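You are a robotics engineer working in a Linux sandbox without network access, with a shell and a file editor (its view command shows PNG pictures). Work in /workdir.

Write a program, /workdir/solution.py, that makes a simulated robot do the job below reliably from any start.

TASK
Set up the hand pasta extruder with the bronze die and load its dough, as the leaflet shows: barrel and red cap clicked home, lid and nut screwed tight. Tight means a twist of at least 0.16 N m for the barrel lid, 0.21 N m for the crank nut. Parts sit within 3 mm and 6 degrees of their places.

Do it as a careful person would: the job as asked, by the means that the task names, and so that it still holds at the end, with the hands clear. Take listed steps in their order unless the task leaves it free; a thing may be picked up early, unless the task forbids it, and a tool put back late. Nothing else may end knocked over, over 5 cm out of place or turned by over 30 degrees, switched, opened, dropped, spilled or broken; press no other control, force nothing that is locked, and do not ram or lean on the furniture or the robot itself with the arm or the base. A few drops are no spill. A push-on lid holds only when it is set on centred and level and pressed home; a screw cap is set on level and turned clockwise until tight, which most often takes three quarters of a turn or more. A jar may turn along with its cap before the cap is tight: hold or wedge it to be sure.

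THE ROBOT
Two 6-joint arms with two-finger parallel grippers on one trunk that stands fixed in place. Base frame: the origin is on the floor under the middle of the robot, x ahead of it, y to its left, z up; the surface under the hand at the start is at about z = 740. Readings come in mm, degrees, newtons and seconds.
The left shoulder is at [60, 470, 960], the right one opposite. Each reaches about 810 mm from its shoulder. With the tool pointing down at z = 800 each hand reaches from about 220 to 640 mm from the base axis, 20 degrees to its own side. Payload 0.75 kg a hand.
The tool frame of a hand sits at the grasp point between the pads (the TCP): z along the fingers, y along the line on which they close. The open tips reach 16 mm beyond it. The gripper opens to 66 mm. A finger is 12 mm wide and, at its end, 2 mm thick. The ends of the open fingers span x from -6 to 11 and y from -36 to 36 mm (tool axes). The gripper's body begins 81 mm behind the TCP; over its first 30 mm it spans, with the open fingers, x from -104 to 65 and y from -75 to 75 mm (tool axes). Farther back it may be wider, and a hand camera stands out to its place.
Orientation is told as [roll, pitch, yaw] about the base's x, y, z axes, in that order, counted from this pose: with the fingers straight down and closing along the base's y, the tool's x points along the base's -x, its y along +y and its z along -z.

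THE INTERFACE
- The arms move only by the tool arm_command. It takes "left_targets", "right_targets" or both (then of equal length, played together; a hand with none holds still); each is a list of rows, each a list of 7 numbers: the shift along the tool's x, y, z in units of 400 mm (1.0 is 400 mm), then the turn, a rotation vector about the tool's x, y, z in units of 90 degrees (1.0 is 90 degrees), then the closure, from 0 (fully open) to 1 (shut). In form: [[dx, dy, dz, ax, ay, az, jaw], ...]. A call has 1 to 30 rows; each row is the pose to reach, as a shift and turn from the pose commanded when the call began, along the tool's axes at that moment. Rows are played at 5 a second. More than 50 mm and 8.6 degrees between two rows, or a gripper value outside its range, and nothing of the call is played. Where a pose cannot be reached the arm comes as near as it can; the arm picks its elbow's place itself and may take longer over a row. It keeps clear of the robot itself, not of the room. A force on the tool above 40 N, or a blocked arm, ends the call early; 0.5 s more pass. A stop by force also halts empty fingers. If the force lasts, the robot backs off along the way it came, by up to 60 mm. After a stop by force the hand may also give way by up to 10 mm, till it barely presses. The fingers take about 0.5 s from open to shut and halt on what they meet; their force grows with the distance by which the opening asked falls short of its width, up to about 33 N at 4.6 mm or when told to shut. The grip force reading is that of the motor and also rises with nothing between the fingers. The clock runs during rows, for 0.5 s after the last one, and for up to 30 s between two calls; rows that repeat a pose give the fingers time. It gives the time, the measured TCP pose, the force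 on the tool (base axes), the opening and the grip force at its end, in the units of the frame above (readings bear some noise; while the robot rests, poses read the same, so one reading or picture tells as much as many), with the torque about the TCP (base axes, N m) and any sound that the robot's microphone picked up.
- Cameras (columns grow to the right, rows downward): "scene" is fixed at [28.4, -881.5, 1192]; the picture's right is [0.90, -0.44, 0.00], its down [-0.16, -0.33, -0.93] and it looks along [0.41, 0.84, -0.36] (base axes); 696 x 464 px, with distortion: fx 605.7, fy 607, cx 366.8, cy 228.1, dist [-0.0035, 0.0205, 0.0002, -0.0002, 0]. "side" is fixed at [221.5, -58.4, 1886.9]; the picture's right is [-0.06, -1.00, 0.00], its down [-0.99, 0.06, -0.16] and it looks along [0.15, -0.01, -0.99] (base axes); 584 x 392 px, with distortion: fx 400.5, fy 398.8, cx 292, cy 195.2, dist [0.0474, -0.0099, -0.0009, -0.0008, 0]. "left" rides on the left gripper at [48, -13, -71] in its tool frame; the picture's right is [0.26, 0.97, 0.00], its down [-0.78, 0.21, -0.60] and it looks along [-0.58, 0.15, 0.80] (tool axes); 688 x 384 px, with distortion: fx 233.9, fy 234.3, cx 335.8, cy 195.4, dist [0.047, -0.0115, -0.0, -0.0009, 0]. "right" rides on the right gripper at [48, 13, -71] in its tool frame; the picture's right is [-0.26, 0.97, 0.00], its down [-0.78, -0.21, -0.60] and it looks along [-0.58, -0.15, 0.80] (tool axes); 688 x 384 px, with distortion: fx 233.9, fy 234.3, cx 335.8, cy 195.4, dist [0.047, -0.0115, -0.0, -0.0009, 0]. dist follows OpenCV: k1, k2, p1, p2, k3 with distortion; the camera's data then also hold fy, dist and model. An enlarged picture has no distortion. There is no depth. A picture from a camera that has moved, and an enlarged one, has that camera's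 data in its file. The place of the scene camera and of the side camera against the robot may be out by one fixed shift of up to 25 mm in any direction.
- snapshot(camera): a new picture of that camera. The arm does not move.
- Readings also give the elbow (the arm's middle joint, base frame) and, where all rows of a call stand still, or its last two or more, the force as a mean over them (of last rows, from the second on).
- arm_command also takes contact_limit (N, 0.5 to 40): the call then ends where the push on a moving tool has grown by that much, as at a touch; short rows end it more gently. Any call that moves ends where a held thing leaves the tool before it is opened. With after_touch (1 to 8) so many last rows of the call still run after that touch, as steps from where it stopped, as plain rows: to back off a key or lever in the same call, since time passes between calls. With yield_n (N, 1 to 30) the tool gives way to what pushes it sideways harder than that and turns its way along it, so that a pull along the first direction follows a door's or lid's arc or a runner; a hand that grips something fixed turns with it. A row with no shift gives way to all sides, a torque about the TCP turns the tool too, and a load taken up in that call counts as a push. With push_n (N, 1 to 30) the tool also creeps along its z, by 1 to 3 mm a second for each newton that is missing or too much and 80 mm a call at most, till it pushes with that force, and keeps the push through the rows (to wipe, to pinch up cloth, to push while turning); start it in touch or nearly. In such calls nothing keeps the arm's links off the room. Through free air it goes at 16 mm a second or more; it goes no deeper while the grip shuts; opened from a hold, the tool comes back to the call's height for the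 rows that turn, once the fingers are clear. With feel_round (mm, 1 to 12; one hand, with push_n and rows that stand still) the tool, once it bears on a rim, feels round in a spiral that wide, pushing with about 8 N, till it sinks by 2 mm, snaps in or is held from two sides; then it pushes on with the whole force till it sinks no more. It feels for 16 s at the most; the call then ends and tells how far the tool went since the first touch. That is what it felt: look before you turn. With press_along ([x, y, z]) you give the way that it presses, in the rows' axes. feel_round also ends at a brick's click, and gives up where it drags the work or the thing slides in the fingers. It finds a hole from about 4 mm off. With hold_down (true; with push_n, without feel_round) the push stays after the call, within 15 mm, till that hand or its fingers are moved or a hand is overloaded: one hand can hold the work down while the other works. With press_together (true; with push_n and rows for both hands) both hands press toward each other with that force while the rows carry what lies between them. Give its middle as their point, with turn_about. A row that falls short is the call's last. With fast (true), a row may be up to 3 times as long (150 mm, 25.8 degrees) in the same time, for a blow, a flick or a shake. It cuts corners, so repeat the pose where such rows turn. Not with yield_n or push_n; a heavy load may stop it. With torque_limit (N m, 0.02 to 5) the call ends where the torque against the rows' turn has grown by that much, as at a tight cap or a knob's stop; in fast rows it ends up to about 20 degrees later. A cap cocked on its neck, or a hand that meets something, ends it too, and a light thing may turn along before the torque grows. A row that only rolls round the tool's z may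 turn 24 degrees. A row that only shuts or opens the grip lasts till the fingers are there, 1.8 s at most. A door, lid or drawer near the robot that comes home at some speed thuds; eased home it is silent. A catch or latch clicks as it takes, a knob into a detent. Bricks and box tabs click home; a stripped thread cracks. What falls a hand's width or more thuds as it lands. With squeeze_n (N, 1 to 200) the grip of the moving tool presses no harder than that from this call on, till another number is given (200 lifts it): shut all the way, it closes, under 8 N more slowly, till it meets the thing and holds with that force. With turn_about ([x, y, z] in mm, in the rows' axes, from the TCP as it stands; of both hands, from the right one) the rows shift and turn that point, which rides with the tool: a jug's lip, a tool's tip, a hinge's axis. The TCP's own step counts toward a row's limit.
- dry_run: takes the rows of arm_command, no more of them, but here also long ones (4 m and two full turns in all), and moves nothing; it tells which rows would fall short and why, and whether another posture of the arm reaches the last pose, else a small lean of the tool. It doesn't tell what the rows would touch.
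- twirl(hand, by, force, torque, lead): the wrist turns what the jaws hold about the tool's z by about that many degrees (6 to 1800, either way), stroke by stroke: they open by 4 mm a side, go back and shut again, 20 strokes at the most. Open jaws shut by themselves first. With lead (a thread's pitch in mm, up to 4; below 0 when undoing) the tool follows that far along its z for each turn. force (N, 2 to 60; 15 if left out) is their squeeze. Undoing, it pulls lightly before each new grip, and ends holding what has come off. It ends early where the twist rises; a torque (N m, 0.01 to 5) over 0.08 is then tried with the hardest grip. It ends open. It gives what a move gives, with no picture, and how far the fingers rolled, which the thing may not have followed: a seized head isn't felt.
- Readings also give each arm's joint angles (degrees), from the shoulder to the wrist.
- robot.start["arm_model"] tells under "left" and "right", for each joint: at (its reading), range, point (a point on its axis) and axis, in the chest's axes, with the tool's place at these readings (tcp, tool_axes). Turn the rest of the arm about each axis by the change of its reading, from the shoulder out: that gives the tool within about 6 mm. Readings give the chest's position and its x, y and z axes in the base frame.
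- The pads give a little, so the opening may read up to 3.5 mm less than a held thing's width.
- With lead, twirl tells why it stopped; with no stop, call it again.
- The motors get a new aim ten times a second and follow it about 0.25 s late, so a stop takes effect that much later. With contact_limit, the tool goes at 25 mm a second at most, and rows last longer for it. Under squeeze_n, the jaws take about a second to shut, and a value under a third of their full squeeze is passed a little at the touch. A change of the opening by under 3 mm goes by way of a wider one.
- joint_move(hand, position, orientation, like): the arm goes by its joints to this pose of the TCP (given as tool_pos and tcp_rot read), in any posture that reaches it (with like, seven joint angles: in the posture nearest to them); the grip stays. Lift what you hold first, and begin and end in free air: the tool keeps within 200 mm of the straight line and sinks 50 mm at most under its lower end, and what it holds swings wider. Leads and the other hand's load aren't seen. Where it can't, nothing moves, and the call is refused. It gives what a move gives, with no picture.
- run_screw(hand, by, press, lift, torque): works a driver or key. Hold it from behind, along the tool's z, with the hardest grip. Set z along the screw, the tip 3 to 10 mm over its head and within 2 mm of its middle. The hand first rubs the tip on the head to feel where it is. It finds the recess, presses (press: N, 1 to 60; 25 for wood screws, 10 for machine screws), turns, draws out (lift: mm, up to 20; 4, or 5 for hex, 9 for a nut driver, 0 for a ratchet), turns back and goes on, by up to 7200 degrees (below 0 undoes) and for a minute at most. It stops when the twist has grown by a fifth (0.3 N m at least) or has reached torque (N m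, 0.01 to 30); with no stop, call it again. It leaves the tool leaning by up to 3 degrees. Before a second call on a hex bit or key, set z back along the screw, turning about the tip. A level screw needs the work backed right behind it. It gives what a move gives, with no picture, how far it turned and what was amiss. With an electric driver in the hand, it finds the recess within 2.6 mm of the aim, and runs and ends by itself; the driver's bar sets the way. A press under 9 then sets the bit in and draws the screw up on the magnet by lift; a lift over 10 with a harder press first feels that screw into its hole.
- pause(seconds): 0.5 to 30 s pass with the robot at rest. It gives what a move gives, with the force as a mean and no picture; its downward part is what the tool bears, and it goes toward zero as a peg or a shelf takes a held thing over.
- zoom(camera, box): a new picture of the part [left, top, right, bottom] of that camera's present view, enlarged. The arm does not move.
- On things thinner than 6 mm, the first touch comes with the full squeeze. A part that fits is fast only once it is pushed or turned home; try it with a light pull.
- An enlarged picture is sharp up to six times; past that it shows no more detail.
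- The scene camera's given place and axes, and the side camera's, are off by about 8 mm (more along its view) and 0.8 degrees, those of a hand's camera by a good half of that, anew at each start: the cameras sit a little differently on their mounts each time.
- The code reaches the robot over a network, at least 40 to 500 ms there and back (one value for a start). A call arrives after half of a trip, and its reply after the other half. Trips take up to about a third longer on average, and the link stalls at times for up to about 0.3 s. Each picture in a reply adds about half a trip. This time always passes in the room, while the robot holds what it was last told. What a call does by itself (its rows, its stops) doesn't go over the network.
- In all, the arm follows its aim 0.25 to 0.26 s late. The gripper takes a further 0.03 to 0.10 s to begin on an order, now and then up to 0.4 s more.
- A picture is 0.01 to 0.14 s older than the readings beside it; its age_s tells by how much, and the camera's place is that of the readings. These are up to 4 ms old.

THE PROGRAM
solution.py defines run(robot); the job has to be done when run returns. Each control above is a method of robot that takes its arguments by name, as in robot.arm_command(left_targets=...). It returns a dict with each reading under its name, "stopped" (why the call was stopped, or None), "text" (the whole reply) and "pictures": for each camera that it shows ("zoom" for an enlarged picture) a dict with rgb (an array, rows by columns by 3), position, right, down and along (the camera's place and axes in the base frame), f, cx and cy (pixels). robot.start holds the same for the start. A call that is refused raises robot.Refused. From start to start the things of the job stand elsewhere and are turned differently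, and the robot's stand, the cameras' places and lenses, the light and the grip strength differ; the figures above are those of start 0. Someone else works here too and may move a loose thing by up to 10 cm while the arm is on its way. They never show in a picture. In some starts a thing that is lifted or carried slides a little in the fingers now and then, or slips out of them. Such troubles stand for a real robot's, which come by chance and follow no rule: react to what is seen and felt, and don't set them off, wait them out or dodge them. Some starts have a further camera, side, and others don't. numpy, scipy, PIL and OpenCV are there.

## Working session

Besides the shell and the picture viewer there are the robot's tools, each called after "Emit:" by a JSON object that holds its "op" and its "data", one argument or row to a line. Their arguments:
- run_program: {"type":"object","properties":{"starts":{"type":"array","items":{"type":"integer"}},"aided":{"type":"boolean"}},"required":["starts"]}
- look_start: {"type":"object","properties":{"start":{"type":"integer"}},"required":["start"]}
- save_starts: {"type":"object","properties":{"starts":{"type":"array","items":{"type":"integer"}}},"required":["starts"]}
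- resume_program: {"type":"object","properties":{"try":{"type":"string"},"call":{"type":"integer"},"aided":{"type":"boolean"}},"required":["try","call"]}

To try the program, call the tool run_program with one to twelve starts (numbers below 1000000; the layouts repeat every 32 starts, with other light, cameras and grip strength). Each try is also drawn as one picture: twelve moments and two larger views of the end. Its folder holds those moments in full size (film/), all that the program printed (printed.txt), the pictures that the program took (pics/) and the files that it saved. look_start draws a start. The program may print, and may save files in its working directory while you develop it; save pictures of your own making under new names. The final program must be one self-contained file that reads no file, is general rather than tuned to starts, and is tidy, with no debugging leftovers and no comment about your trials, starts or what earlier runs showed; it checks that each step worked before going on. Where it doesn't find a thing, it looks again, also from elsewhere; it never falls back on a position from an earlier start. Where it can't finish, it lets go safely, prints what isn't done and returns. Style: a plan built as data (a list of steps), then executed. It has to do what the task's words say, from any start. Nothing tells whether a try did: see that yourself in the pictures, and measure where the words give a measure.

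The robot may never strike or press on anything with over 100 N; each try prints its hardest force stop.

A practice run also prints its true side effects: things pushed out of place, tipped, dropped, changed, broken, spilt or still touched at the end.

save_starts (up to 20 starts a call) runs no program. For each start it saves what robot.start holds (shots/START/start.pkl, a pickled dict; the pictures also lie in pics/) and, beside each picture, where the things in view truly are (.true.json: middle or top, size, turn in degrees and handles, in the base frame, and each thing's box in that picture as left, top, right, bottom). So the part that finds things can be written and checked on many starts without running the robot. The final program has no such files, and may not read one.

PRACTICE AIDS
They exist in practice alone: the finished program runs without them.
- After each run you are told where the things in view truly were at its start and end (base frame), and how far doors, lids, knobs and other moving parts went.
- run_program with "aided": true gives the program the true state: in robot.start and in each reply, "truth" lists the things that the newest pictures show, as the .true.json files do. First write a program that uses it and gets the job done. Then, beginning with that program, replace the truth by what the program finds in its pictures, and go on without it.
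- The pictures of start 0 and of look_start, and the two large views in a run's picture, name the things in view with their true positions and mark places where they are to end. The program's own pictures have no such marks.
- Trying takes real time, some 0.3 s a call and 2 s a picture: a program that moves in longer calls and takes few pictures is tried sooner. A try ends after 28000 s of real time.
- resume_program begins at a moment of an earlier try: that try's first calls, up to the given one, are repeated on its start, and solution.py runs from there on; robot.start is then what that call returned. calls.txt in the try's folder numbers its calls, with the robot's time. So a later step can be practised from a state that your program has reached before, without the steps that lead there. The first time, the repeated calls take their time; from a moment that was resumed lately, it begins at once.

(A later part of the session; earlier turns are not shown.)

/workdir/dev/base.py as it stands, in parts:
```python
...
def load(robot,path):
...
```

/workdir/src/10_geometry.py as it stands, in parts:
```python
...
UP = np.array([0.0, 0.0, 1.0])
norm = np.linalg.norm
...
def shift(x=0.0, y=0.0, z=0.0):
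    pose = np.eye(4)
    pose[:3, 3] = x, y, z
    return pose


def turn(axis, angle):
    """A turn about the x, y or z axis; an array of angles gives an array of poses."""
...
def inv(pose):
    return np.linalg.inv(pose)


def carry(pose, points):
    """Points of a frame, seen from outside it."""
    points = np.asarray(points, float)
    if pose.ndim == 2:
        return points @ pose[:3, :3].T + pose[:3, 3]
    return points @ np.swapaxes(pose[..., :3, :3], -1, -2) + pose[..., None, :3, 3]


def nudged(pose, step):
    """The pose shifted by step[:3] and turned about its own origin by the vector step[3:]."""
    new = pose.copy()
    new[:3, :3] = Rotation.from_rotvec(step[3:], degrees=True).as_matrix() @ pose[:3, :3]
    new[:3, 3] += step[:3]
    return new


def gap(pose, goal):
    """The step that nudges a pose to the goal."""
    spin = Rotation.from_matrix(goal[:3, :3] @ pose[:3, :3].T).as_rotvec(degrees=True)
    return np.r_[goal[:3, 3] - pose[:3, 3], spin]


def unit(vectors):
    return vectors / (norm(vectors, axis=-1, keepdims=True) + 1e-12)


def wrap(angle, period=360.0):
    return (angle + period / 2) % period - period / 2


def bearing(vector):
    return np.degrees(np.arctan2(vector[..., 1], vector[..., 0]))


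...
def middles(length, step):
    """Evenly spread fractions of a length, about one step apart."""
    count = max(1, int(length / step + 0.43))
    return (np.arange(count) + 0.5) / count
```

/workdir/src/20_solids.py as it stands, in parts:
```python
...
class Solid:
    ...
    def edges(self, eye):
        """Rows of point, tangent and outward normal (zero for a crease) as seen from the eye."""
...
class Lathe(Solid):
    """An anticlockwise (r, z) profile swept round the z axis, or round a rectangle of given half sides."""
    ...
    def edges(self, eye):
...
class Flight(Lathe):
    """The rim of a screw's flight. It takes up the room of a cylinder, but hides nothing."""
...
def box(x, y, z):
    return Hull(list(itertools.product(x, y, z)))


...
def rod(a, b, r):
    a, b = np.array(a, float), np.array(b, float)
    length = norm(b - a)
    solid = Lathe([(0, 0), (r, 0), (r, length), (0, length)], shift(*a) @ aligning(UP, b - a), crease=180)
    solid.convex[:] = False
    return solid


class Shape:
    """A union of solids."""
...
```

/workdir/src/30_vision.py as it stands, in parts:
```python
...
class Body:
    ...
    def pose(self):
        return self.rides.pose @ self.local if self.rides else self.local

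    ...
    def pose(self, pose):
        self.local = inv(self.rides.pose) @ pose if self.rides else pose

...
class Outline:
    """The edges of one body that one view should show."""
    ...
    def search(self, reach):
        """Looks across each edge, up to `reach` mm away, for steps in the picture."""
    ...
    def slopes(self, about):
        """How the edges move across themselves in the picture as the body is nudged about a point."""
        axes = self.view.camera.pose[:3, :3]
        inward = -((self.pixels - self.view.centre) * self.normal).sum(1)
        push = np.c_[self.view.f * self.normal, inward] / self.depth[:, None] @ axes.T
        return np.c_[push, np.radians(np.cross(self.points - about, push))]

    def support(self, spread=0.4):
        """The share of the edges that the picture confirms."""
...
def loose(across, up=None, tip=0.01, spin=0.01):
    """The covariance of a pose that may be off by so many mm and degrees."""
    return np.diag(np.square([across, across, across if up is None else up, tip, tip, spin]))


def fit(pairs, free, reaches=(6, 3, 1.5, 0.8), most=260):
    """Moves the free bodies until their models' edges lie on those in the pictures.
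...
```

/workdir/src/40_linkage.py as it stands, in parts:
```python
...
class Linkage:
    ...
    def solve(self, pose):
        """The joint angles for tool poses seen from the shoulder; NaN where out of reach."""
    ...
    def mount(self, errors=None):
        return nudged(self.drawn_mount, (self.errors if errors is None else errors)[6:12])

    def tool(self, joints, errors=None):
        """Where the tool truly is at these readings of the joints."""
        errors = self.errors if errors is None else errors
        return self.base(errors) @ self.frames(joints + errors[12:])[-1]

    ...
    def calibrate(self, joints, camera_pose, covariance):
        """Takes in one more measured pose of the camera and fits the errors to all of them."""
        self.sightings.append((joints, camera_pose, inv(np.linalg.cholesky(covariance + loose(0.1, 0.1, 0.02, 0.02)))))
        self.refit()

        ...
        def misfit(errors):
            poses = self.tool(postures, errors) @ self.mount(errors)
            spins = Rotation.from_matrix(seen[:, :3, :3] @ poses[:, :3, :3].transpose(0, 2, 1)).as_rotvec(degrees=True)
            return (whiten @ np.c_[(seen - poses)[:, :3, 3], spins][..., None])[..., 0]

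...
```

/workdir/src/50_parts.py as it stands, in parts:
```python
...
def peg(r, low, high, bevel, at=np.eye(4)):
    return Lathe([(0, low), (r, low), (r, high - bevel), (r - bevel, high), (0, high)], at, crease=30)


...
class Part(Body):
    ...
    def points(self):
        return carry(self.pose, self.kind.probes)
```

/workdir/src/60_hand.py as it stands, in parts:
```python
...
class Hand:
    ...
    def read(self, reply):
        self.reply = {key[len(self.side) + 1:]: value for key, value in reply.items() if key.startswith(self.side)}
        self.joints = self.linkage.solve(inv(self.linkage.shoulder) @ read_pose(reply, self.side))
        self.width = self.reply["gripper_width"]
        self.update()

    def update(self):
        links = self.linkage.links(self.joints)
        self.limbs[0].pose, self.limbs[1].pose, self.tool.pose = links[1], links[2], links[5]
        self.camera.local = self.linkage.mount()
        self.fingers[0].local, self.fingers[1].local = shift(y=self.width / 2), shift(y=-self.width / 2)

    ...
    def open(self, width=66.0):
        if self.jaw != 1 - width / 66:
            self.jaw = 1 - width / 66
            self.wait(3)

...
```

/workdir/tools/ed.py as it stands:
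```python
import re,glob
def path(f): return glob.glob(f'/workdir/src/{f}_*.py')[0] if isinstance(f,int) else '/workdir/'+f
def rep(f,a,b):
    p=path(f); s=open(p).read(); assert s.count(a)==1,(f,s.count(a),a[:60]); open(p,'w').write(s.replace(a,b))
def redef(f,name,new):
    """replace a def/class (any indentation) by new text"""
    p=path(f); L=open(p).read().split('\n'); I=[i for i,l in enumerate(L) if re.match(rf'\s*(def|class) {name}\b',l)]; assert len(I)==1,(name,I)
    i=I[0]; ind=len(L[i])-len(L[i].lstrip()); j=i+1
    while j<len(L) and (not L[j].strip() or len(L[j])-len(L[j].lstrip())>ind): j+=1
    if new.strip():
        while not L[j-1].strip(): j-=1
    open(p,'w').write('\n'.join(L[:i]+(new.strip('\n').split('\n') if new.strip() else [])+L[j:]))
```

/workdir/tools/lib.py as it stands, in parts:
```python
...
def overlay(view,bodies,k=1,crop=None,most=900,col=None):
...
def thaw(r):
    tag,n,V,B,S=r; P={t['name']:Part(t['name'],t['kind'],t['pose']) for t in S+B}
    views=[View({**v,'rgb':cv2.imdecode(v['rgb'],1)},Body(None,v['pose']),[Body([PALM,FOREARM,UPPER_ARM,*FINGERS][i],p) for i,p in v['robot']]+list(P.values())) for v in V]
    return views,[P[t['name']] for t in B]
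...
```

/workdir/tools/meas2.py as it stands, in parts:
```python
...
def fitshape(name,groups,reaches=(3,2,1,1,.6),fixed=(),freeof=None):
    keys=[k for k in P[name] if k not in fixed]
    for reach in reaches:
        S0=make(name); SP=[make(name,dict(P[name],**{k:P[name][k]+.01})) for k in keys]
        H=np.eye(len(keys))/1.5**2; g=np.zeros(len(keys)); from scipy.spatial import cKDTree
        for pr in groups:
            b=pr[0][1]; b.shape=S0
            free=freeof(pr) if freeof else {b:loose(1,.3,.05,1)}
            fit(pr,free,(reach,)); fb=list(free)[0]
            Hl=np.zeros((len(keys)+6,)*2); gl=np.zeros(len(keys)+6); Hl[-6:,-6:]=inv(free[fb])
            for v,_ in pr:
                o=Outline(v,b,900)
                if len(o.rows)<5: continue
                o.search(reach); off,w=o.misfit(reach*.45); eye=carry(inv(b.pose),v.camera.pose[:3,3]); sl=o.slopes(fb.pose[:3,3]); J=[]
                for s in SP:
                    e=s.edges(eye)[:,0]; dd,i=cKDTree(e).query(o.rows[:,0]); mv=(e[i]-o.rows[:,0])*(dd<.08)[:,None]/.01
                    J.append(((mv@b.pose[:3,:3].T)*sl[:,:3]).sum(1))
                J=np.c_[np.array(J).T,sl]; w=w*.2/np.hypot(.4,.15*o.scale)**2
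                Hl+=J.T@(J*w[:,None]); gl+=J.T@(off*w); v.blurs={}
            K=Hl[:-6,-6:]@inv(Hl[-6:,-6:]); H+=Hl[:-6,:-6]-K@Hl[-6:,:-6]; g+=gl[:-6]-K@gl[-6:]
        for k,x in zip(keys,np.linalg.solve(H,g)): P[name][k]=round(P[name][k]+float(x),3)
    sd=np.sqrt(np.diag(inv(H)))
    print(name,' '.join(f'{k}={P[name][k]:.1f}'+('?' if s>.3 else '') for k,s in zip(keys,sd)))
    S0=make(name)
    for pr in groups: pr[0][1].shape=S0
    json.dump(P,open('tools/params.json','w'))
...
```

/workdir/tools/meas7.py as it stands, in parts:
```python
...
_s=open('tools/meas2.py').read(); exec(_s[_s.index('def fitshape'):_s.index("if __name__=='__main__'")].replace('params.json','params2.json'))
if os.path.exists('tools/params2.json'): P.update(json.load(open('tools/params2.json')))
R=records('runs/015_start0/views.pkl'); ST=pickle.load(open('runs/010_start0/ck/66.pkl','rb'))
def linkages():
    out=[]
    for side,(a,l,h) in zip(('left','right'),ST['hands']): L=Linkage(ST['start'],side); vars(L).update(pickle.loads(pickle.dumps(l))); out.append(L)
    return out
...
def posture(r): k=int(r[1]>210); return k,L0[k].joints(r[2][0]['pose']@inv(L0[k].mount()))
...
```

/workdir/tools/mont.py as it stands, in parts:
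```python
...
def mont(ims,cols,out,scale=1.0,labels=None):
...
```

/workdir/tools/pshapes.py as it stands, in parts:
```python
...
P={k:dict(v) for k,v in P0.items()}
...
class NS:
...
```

View /workdir/view/a.png

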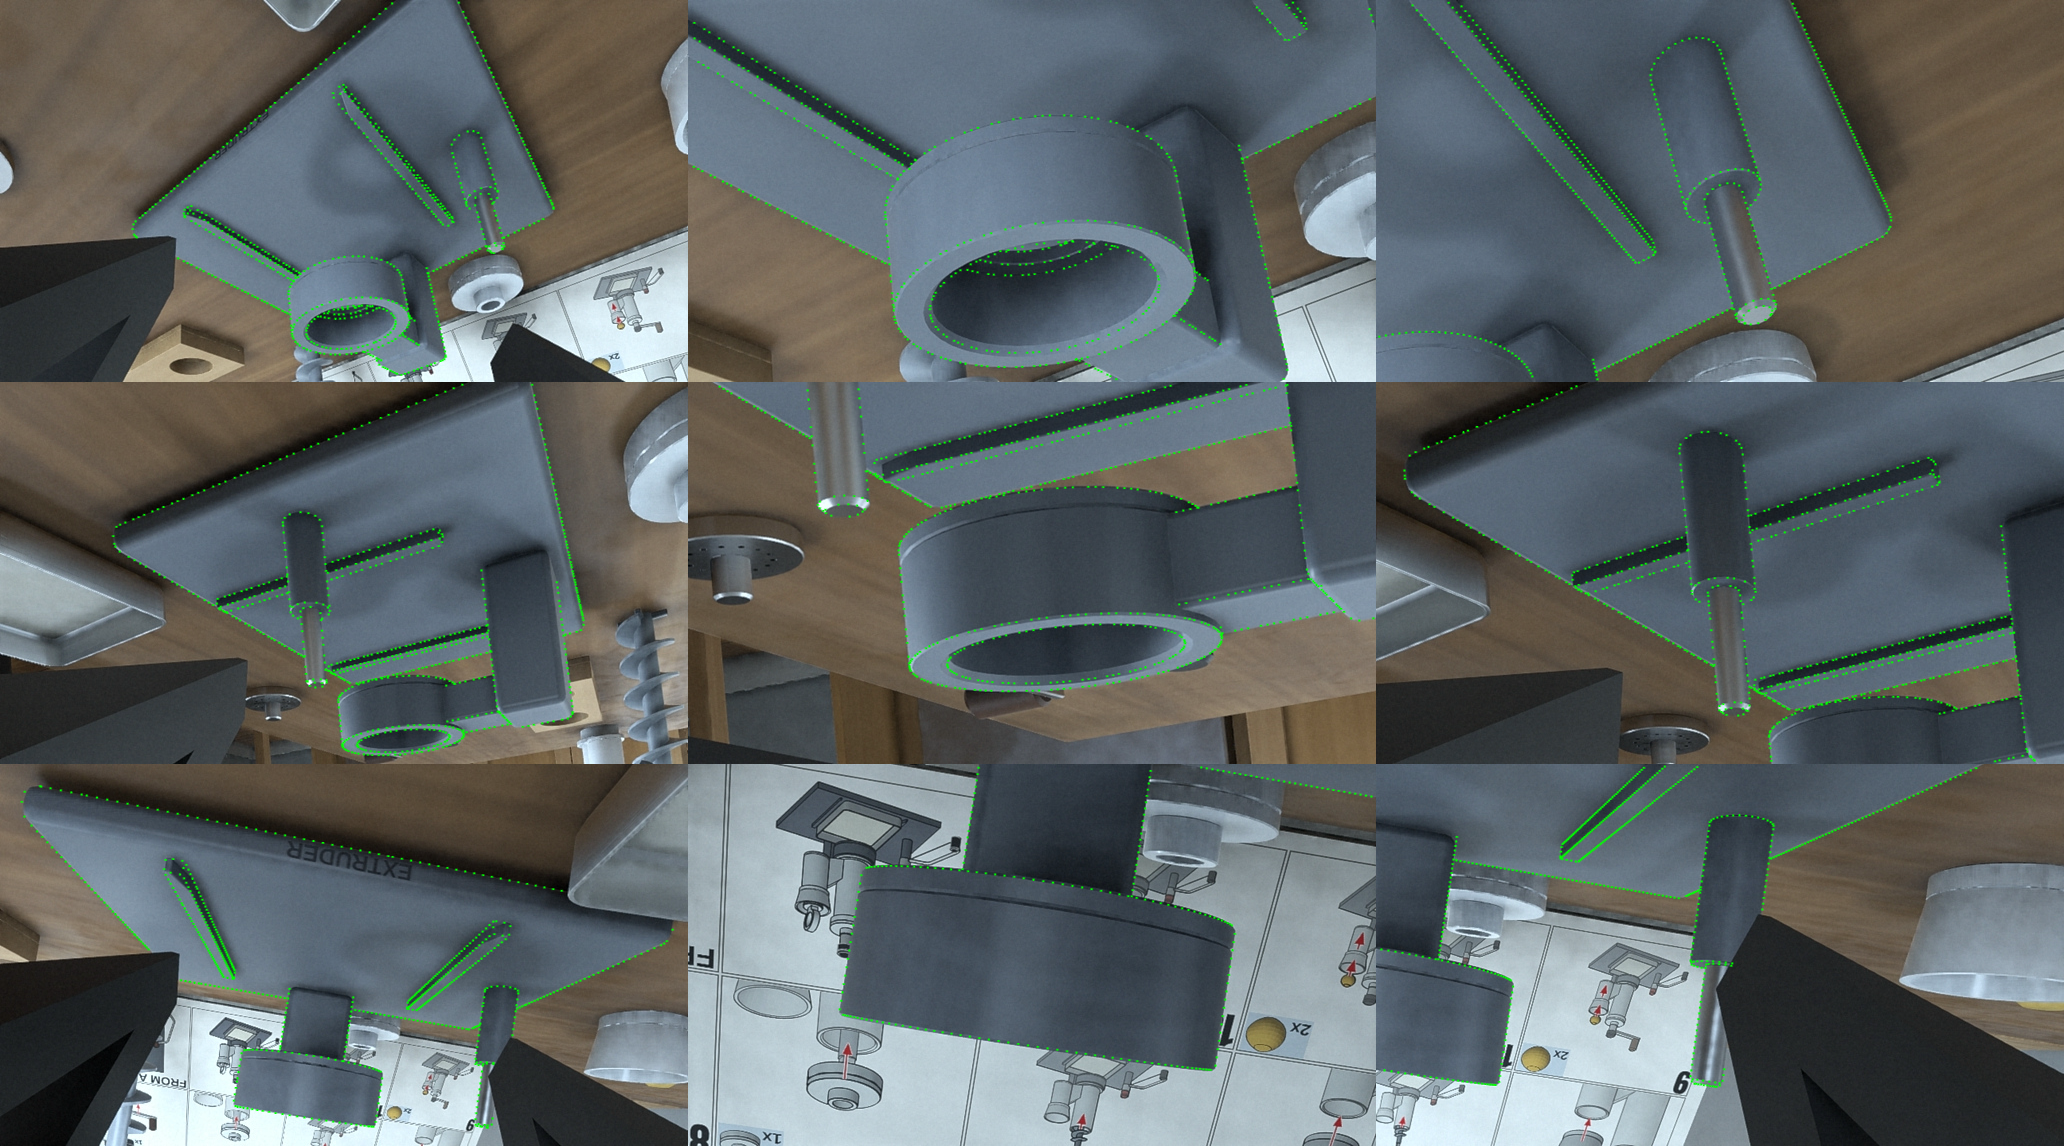

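```bash
cd /workdir && cat > /tmp/a.py <<'E'
exec(open('tools/meas7.py').read())
S=pickle.load(open('/tmp/sc.pkl','rb')); L=linkages()
for k in(0,1):
    l=L[k]; print(l.errors); old=l.sightings
    pre=[gap(l.tool(q)@l.mount(),c) for (kk,q),c,cov in S if kk==k]
    for (kk,q),c,cov in S:
        if kk==k: l.calibrate(q,c,4*cov)
    print(l.errors)
    for i,(q,c,w) in enumerate(l.sightings): print(q.round(),gap(l.tool(q)@l.mount(),c),pre[i-7] if i>6 else '')
pickle.dump([l.errors for l in L],open('/tmp/err.pkl','wb'))
E
python3 /tmp/a.py
```

```text
[-0.5  -3.59 -0.79  0.81 -0.45 -2.48 -3.28 -0.39  6.85 -0.26 -0.15 -0.02 -0.    0.32  0.06  8.65 -0.44 -4.51]
[-0.42 -4.14 -1.52  0.69 -0.45 -2.55 -3.57 -0.33  6.55 -0.2  -0.09 -0.02 -0.    0.29  0.19  8.82 -0.46 -4.53]
[-66.  26.  67.  10.  78. -20.] [-0.71  0.29 -0.24  0.03 -0.1   0.09] 
[-35.  36.  48.  -8.  98.  60.] [ 0.3  -0.06 -0.08 -0.14  0.01  0.08] 
[-65.   3.  96.  28.  60.  88.] [ 1.08 -0.07  1.01  0.05  0.24 -0.09] 
[-14.  35.  55. -52.  92. -40.] [ 0.68 -0.45 -0.43  0.   -0.03  0.01] 
[ -47.   -4.  108.  -24.   31. -118.] [ 0.75  0.13  0.86  0.01  0.03 -0.12] 
[-59.  38.  36.  -9. 106. -54.] [-0.03 -0.12  0.53 -0.08  0.11  0.32] 
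[-37.  15.  83. -18.  67.   8.] [ 0.06  0.01 -0.03 -0.03 -0.   -0.05] 
[-49.  41.  47.  -8.  90. -23.] [-0.11 -0.3  -0.39 -0.06  0.09  0.12] [-0.09 -0.67 -0.44 -0.03  0.09  0.07]
[-59.  10. 110.  22.  37. -25.] [ 0.12  0.64  0.19 -0.01  0.09 -0.1 ] [-0.16  0.4   0.14  0.03  0.09 -0.26]
[-29.  19. 113. -58.  30.  89.] [-0.86 -0.27 -0.35 -0.2  -0.12 -0.1 ] [-1.53 -0.74 -0.65 -0.1  -0.04 -0.28]
[ -9.  48.  59. -60.  82. 133.] [-0.17 -0.42 -0.56  0.05 -0.1   0.03] [-0.77 -1.16 -1.13  0.2  -0.03 -0.07]
[-19.  51.  48. -37.  85.  81.] [-0.21 -0.3  -0.26  0.02 -0.05  0.05] [-0.48 -1.09 -0.61  0.16  0.02 -0.05]
[ -73.   41.   90.   57.   55. -110.] [-0.46  0.35  0.52  0.16 -0.04  0.05] [-0.91 -0.12  0.93  0.13 -0.06 -0.17]
[-67.  20.  81.   6.  72. -67.] [ 0.5   0.38  0.63 -0.01  0.05 -0.05] [ 0.51  0.39  0.63 -0.04 -0.01 -0.15]
[-0.07  3.15 -2.35  0.07  0.55  0.45  3.98  5.2   2.14  0.07  0.12 -0.02  0.   -0.31 -0.25 -0.49 -0.71 -1.19]
[ 0.44  2.98 -2.16 -0.19  0.68  0.5   3.48  5.15  1.98  0.05  0.2  -0.02  0.   -0.52 -0.34 -0.48 -0.62 -1.13]
[54. 41. 40. -3. 91. 25.] [-0.57 -0.48 -0.23  0.06 -0.07  0.03] 
[ 37.  41.  39.   7.  96. -66.] [-0.62 -0.88 -0.21  0.2  -0.1  -0.03] 
[  57.   -1.   99.  -25.   50. -127.] [ 0.25 -0.19  0.21  0.07  0.15 -0.05] 
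[ 78.  24.  55. -36.  95. -92.] [ 0.7  -0.65  0.34  0.06  0.06  0.07] 
[ 34.  -2.  97.   9.  64. -26.] [-0.72 -0.77 -0.94  0.16 -0.04 -0.05] 
[43.  5. 98. 39. 49. 76.] [ 0.8  -0.42  0.03  0.02  0.09  0.02] 
[ 70.  16.  85. -27.  58.  96.] [-0.6   0.23 -0.91 -0.01 -0.2  -0.  ] 
[ 40.  37.  53.   9.  88. -33.] [ 0.21  0.05 -0.05 -0.01  0.02 -0.01] [ 0.53  0.83  0.45 -0.19  0.02  0.01]
[ 42.  17. 111.  35.  19.  -2.] [-0.1   0.12  0.51 -0.07 -0.04  0.04] [ 0.7   0.38  1.   -0.14  0.03  0.12]
[ 76.  49.  63. -50.  74.  98.] [ 0.21  0.07 -0.25  0.02 -0.   -0.03] [ 0.48  0.18  0.21  0.06  0.12 -0.08]
[ 65.   6. 123. -46.  28.  52.] [ 0.17  0.14  0.01 -0.03  0.04 -0.  ] [ 0.79  0.67  0.59 -0.1   0.11 -0.06]
[ 73.  24.  96. -45.  57.  77.] [ 0.11 -0.01  0.66  0.01  0.15 -0.01] [ 0.64  0.37  1.17  0.    0.26 -0.07]
[  66.   22.  122. -107.   27.  150.] [-0.14  0.12 -0.37 -0.   -0.1  -0.  ] [ 0.65  0.47  0.24  0.04 -0.07 -0.02]
[ 62.  46.  40. -14.  91.  42.] [ 0.06 -0.24 -0.11 -0.02 -0.04  0.01] [ 0.56  0.06  0.16 -0.07  0.07 -0.02]
```

```bash
cd /workdir && cat >> tools/meas7.py <<'E'
_make2=make
def make(name,d=None):
    p=NS(d or P[name])
    if name=='wire':
        pts=[(p.sx,0,p.rz),(p.ax,p.ay,p.rz),(p.bx,p.ay,p.rz),(p.ex,0,p.rz)]
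        return Shape(Lathe([(p.hi,0),(p.hr,0),(p.hr,p.hh),(p.hi,p.hh)]),peg(p.kr,p.kz0,p.kz1,p.kc,shift(p.L)),*[rod(a,b,p.rr) for a,b in zip(pts,pts[1:])])
    if name=='funnel': return Shape(Lathe([(21.6,0),(p.R0,0),(p.R0,p.z0),(p.R2,p.h),(p.ri,p.h),(p.rj,p.z0),(21.6,p.z0)],crease=60))
    if name=='die': return Shape(Lathe([(0,0),(p.R,0),(p.R,p.h),(p.pr,p.h),(p.pr,p.ph-p.c),(p.pr-p.c,p.ph),(0,p.ph)]))
    if name=='auger': return Shape(Lathe([(0,0),(p.r,0),(p.r,p.h),(0,p.h)]),box((-p.s,p.s),(-p.s,p.s),(p.h,p.h2)),Lathe([(0,p.h2),(p.r3,p.h2),(p.r3,p.h3-1),(p.r3-1,p.h3),(0,p.h3)]),Flight(p.R,p.f0,p.f1,p.pitch,p.phase))
    return _make2(name,d)
def group(n):
    L=linkages()
    for l,e in zip(L,pickle.load(open('/tmp/err.pkl','rb'))): l.errors=e
    pr=[]; b=None
    for r in R:
        if r[0]=='m'+n:
            (v,),(p,)=thaw(r); k,q=posture(r); v.camera.pose=L[k].tool(q)@L[k].mount(); b=b or p
            v.screens=[s for s in v.screens if s.name!=n]; pr.append((v,b))
    return pr
from scipy.spatial import cKDTree
def fitall(name,pr,reaches=(3,2,1.5,1,.7,.5,.5),fixed=(),tip=.1):
    keys=[k for k in P[name] if k not in fixed]; b=pr[0][1]; b.shape=make(name); C0=[v.camera.pose for v,_ in pr]; nk=len(keys)
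    fit(pr,{b:loose(4,4,tip,4)},(6,4,3))
    for reach in reaches:
        b.shape=make(name); SP=[make(name,dict(P[name],**{k:P[name][k]+.01})) for k in keys]
        N=nk+6+6*len(pr); d=np.r_[[1.5]*nk,3,3,3,tip,tip,3,[.5,.5,.5,.1,.1,.1]*len(pr)]; H=np.diag(d**-2); g=np.zeros(N)
        for i,(v,_) in enumerate(pr):
            s=slice(nk+6+6*i,nk+12+6*i); g[s]+=gap(v.camera.pose,C0[i])/d[s]**2
            o=Outline(v,b,900)
            if len(o.rows)<5: continue
            o.search(reach); off,w=o.misfit(reach*.45); eye=carry(inv(b.pose),v.eye); sl=o.slopes(b.pose[:3,3]); J=np.zeros((len(off),N))
            for j,sh in enumerate(SP):
                e=sh.edges(eye)[:,0]; dd,ii=cKDTree(e).query(o.rows[:,0]); mv=(e[ii]-o.rows[:,0])*(dd<.08)[:,None]/.01
                J[:,j]=((mv@b.pose[:3,:3].T)*sl[:,:3]).sum(1)
            J[:,nk:nk+6]=sl; J[:,s]=-o.slopes(v.eye); w=w*.4/np.hypot(.4,.1*o.scale)**2; H+=J.T@(J*w[:,None]); g+=J.T@(off*w)
        x=np.linalg.solve(H,g)
        for k,y in zip(keys,x): P[name][k]=round(P[name][k]+float(y),3)
        b.pose=nudged(b.pose,x[nk:nk+6])
        for i,(v,_) in enumerate(pr): v.camera.pose=nudged(v.camera.pose,x[nk+6+6*i:nk+12+6*i])
    b.shape=make(name); sd=np.sqrt(np.diag(inv(H)))
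    print(name,len(pr),' '.join(f'{k}={P[name][k]:.1f}'+('?' if s>.35 else '') for k,s in zip(keys,sd)),'z',b.pose[2,3].round(1),b.pose[2,:3]*57.3,np.round([Outline(*p).support() for p in pr],2))
    json.dump(P,open('tools/params2.json','w'))
E
cat > /tmp/a.py <<'E'
exec(open('tools/meas7.py').read())
P['wire'].update(sx=6,ex=130,kc=2,rz=1.5,rr=2.5); P['funnel']=dict(R0=24.3,z0=9,R2=29.6,h=36,ri=26.3,rj=17); P['die']['c']=1.
ims=[]
for n in('wire arm','die','cap','barrel','funnel','auger','lid','crank','nut','pusher','pan','ball'):
    pr=group(n); fitall(n.split()[0],pr,tip=1 if n in('wire arm','crank','barrel') else .1,fixed=('w',)); ims+=[overlay(v,[b],2,330,300) for v,b in (pr[0],pr[1],pr[-2])]
mont(ims,6,'view/a.png')
E
python3 /tmp/a.py
```

```text
wire 4 hr=8.9 hi=4.1 hh=19.2 L=134.2 kr=7.4 kz0=-0.2 kz1=23.4 ax=24.2 bx=103.5 ay=-30.0 rr=2.3 rz=1.7 sx=6.6 ex=130.6 kc=2.0 z 739.0 [ 0.03 -0.24 57.3 ] [0.86 0.83 0.91 0.84]
die 10 R=24.4 h=6.7 pr=6.4 ph=20.1 c=0.0 z 737.8 [-0.29  0.32 57.3 ] [0.95 0.95 0.92 0.92 0.95 0.91 0.95 0.87 0.96 0.96]
cap 10 R=8.4 h=15.7 rt=6.5 zc=13.6 z 738.0 [-0.    0.06 57.3 ] [0.95 0.96 0.98 0.97 0.96 0.92 0.93 0.94 0.95 0.96]
barrel 5 r0=25.5 z0=14.5 rf=31.6 z1=19.7 R=25.4 h=151.3 ri=20.5 hx=64.7 hR=21.1 hz0=26.3 hz1=105.6 hi=17.6 wy=12.5 wz0=22.1 wz1=60.2 wz2=86.1 z 736.2 [-0.12 -0.18 57.3 ] [0.86 0.85 0.86 0.87 0.82]
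funnel 5 R0=24.6 z0=7.5 R2=29.6 h=35.6 ri=26.4 rj=17.4 z 737.9 [ 0.03  0.07 57.3 ] [0.89 0.85 0.87 0.91 0.87]
auger 10 r=6.9 h=157.7 s=4.6 h2=178.2 r3=2.6 h3=191.4 R=18.9 f0=6.1 f1=123.7? pitch=31.3 phase=5.9? z 735.1 [-0.08 -0.01 57.3 ] [0.53 0.59 0.58 0.57 0.63 0.56 0.59 0.59 0.54 0.52]
lid 10 R=29.5 h=17.1 br=11.9 bh=29.2 ri=7.7 z 737.8 [-0.08 -0.01 57.3 ] [0.94 0.96 0.97 0.96 0.96 0.94 0.93 0.93 0.97 0.95]
crank 5 hr=10.9 hh=21.6 L=85.7 bz0=16.0 bz1=21.7 by=6.4 bx=95.2 kr=10.9 kz=65.7 kc=4.0 s=5.6? z 748.6 [-0.01 57.3   0.19] [0.91 0.9  0.94 0.9  0.92]
nut 5 R=14.1 h=17.5 rt=11.0 zc=12.9 z 738.5 [ 0.07 -0.16 57.3 ] [0.92 0.87 0.96 0.95 0.89]
pusher 5 R=16.2 z0=4.3 z1=38.1 z2=41.3 Ro=20.5 Ri=14.3 t=5.9 zc=68.5 nw=7.8 z 741.3 [-0.08 -0.15 57.3 ] [0.87 0.91 0.85 0.85 0.87]
pan 10 a=50.0 b=64.8 r=8.3 h=20.0 f=4.4 z 737.1 [ 0.   -0.02 57.3 ] [0.85 0.86 0.94 0.92 0.88 0.84 0.88 0.85 0.91 0.84]
ball 5 R=15.6 h=15.6 z 737.2 [-0.   -0.07 57.3 ] [0.97 0.96 0.97 0.96 0.95]
```

View /workdir/view/a.png

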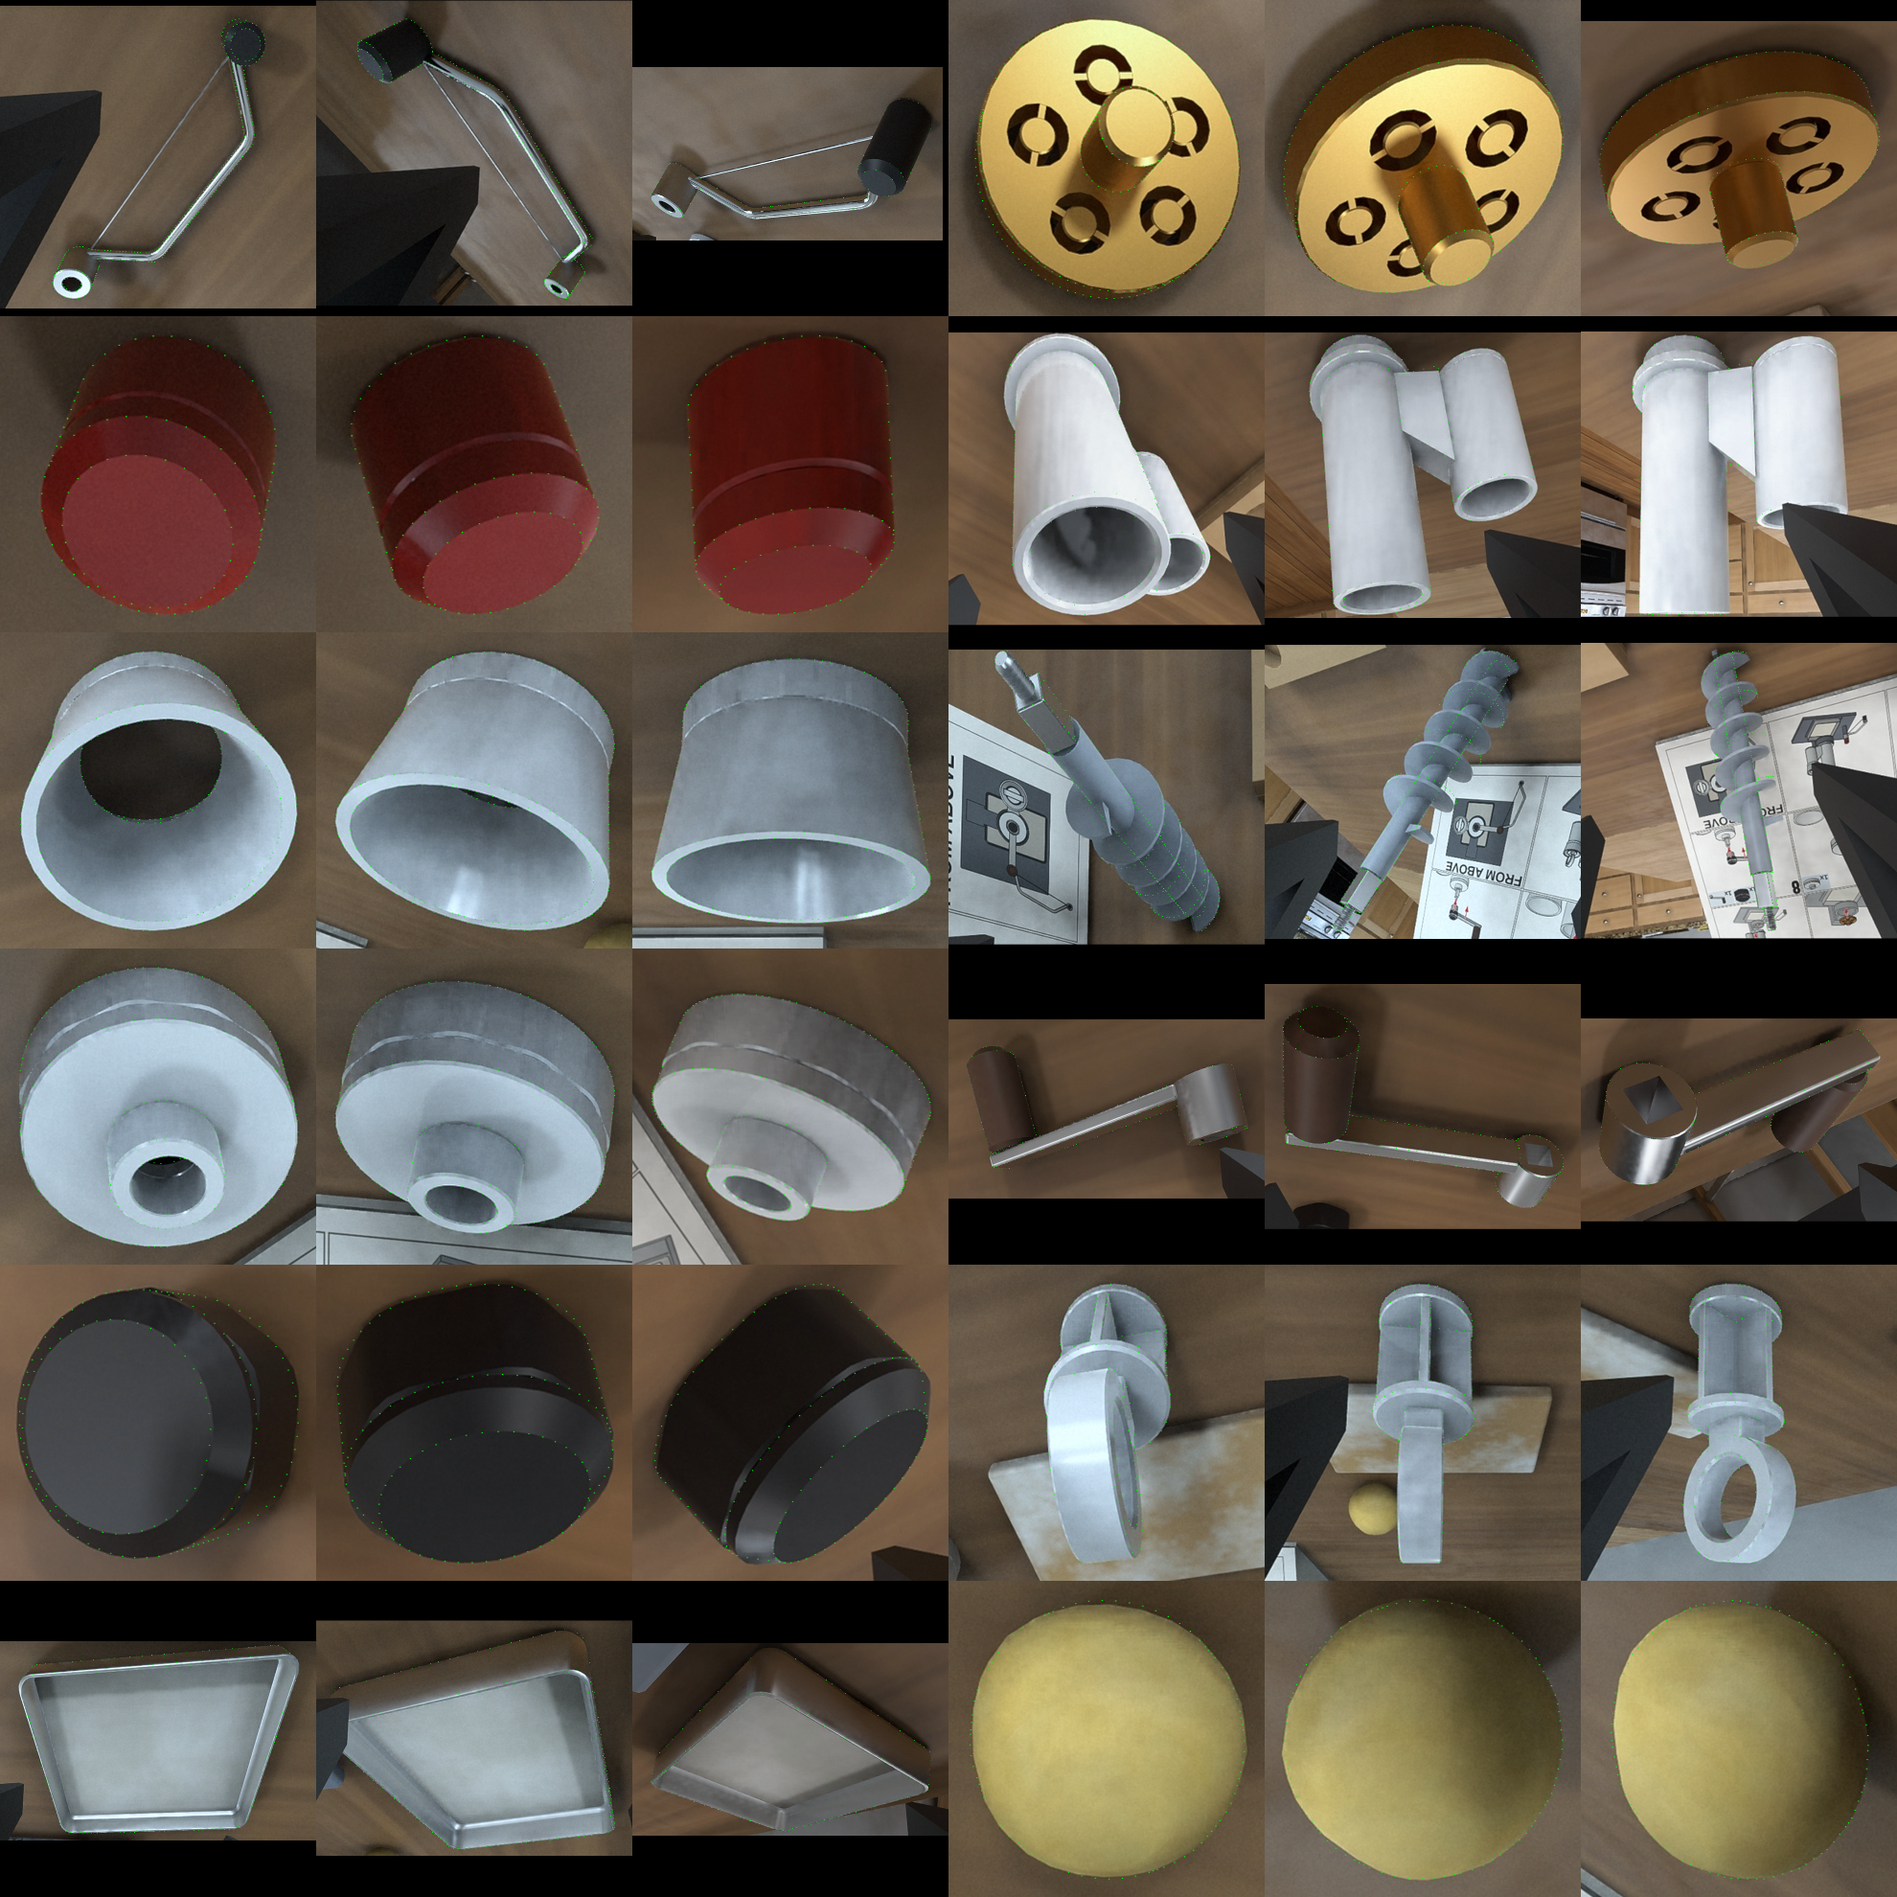

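```bash
cd /workdir && cat > /tmp/e.py <<'E'
exec(open('tools/ed.py').read())
redef(20,'Flight','''
class Flight(Solid):
    """A screw's flight, which begins at the height `low` and the bearing `phase`."""

    def __init__(self, radius, low, high, pitch, phase, thickness):
        self.sizes = radius, low, high, pitch, phase, thickness
        z = low + (high - low) * middles((high - low) / abs(pitch) * 2 * np.pi * radius, 2.5)
        out, along = turn("z", phase + 360 * (z - low) / pitch)[:, :3, :2].transpose(2, 0, 1)
        along = unit(along * 2 * np.pi * radius + UP * pitch)
        self.seams = np.concatenate([
            np.stack([out * radius + UP * (z[:, None] + side * thickness / 2), along, out, 0 * out + side * UP], 1)
            for side in (-1, 1)])
        self.convex = self.sharp = np.ones(len(self.seams), bool)
        self.skin = np.concatenate([self.seams[:, 0] * [share, share, 1] for share in (1, 0.7)])

    def distance(self, points):
        radius, low, high, pitch, phase, thickness = self.sizes
        z = points[..., 2]
        above = wrap(z - low - (bearing(points) - phase) / 360 * pitch, abs(pitch))
        return np.max([norm(points[..., :2], axis=-1) - radius, 0.9 * (np.abs(above) - thickness / 2),
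                       low - z, z - high], 0)
''')
E
python3 /tmp/e.py
cat >> tools/meas7.py <<'E'
_make3=make
def make(name,d=None):
    p=NS(d or P[name])
    if name=='auger': return Shape(Lathe([(0,0),(p.r,0),(p.r,p.h),(0,p.h)]),box((-p.s,p.s),(-p.s,p.s),(p.h,p.h2)),Lathe([(0,p.h2),(p.r3,p.h2),(p.r3,p.h3-1),(p.r3-1,p.h3),(0,p.h3)]),Flight(p.R,p.f0,p.f1,p.pitch,p.phase*10,p.t))
    return _make3(name,d)
E
cat > /tmp/a.py <<'E'
exec(open('tools/meas7.py').read())
pr=group('auger'); b=pr[0][1]; b.pose=shift(z=-2.3)@b.pose
P['auger']=dict(r=6.9,h=155,s=4.7,h2=175.5,r3=2.7,h3=188.8,R=19,f0=4,f1=108,pitch=22,phase=0,t=2)
b.shape=Shape(*make('auger').solids[:3]); fit(pr,{b:loose(3,.3,.1,4)},(4,2,1)); res=[]
for pitch in(-26,-24,-22,-20,20,22,24,26):
    for ph in range(0,360,20):
        b.shape=Shape(Flight(19,4,108,pitch,ph,2)); res.append((np.mean([Outline(v,b).support(.5) for v,_ in pr[1:9:2]]),pitch,ph))
res.sort(reverse=True); print(res[:4]); P['auger'].update(pitch=res[0][1],phase=res[0][2]/10)
fitall('auger',pr,fixed=('f0','f1','h3'),reaches=(2,1.5,1,.7,.5,.5)); ims=[overlay(v,[b],3,560,900) for v,b in (pr[1],pr[2],pr[3],pr[7],pr[8],pr[9])]
print(bearing(b.pose[:,0]))
pr=group('pusher'); b=pr[0][1]; b.pose=shift(z=-2.3)@b.pose; P['pusher'].update(z0=5,z1=41,z2=45,zc=72); fitall('pusher',pr,reaches=(2,1.5,1,.7,.5,.5),fixed=('zc',)); ims+=[overlay(v,[b],3,560,900) for v,b in pr[2:]]
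mont(ims,3,'view/a.png')
E
python3 /tmp/a.py
```

```text
Traceback (most recent call last):
  File "/tmp/a.py", line 1, in <module>
    exec(open('tools/meas7.py').read())
    ~~~~^^^^^^^^^^^^^^^^^^^^^^^^^^^^^^^
  File "<string>", line 1, in <module>
  File "<string>", line 4, in <module>
  File "/workdir/src/50_parts.py", line 81, in <module>
    Flight(19.3, 4, 129, 25.8, 4.7)], 90,
    ~~~~~~^^^^^^^^^^^^^^^^^^^^^^^^^
TypeError: Flight.__init__() missing 1 required positional argument: 'thickness'
```

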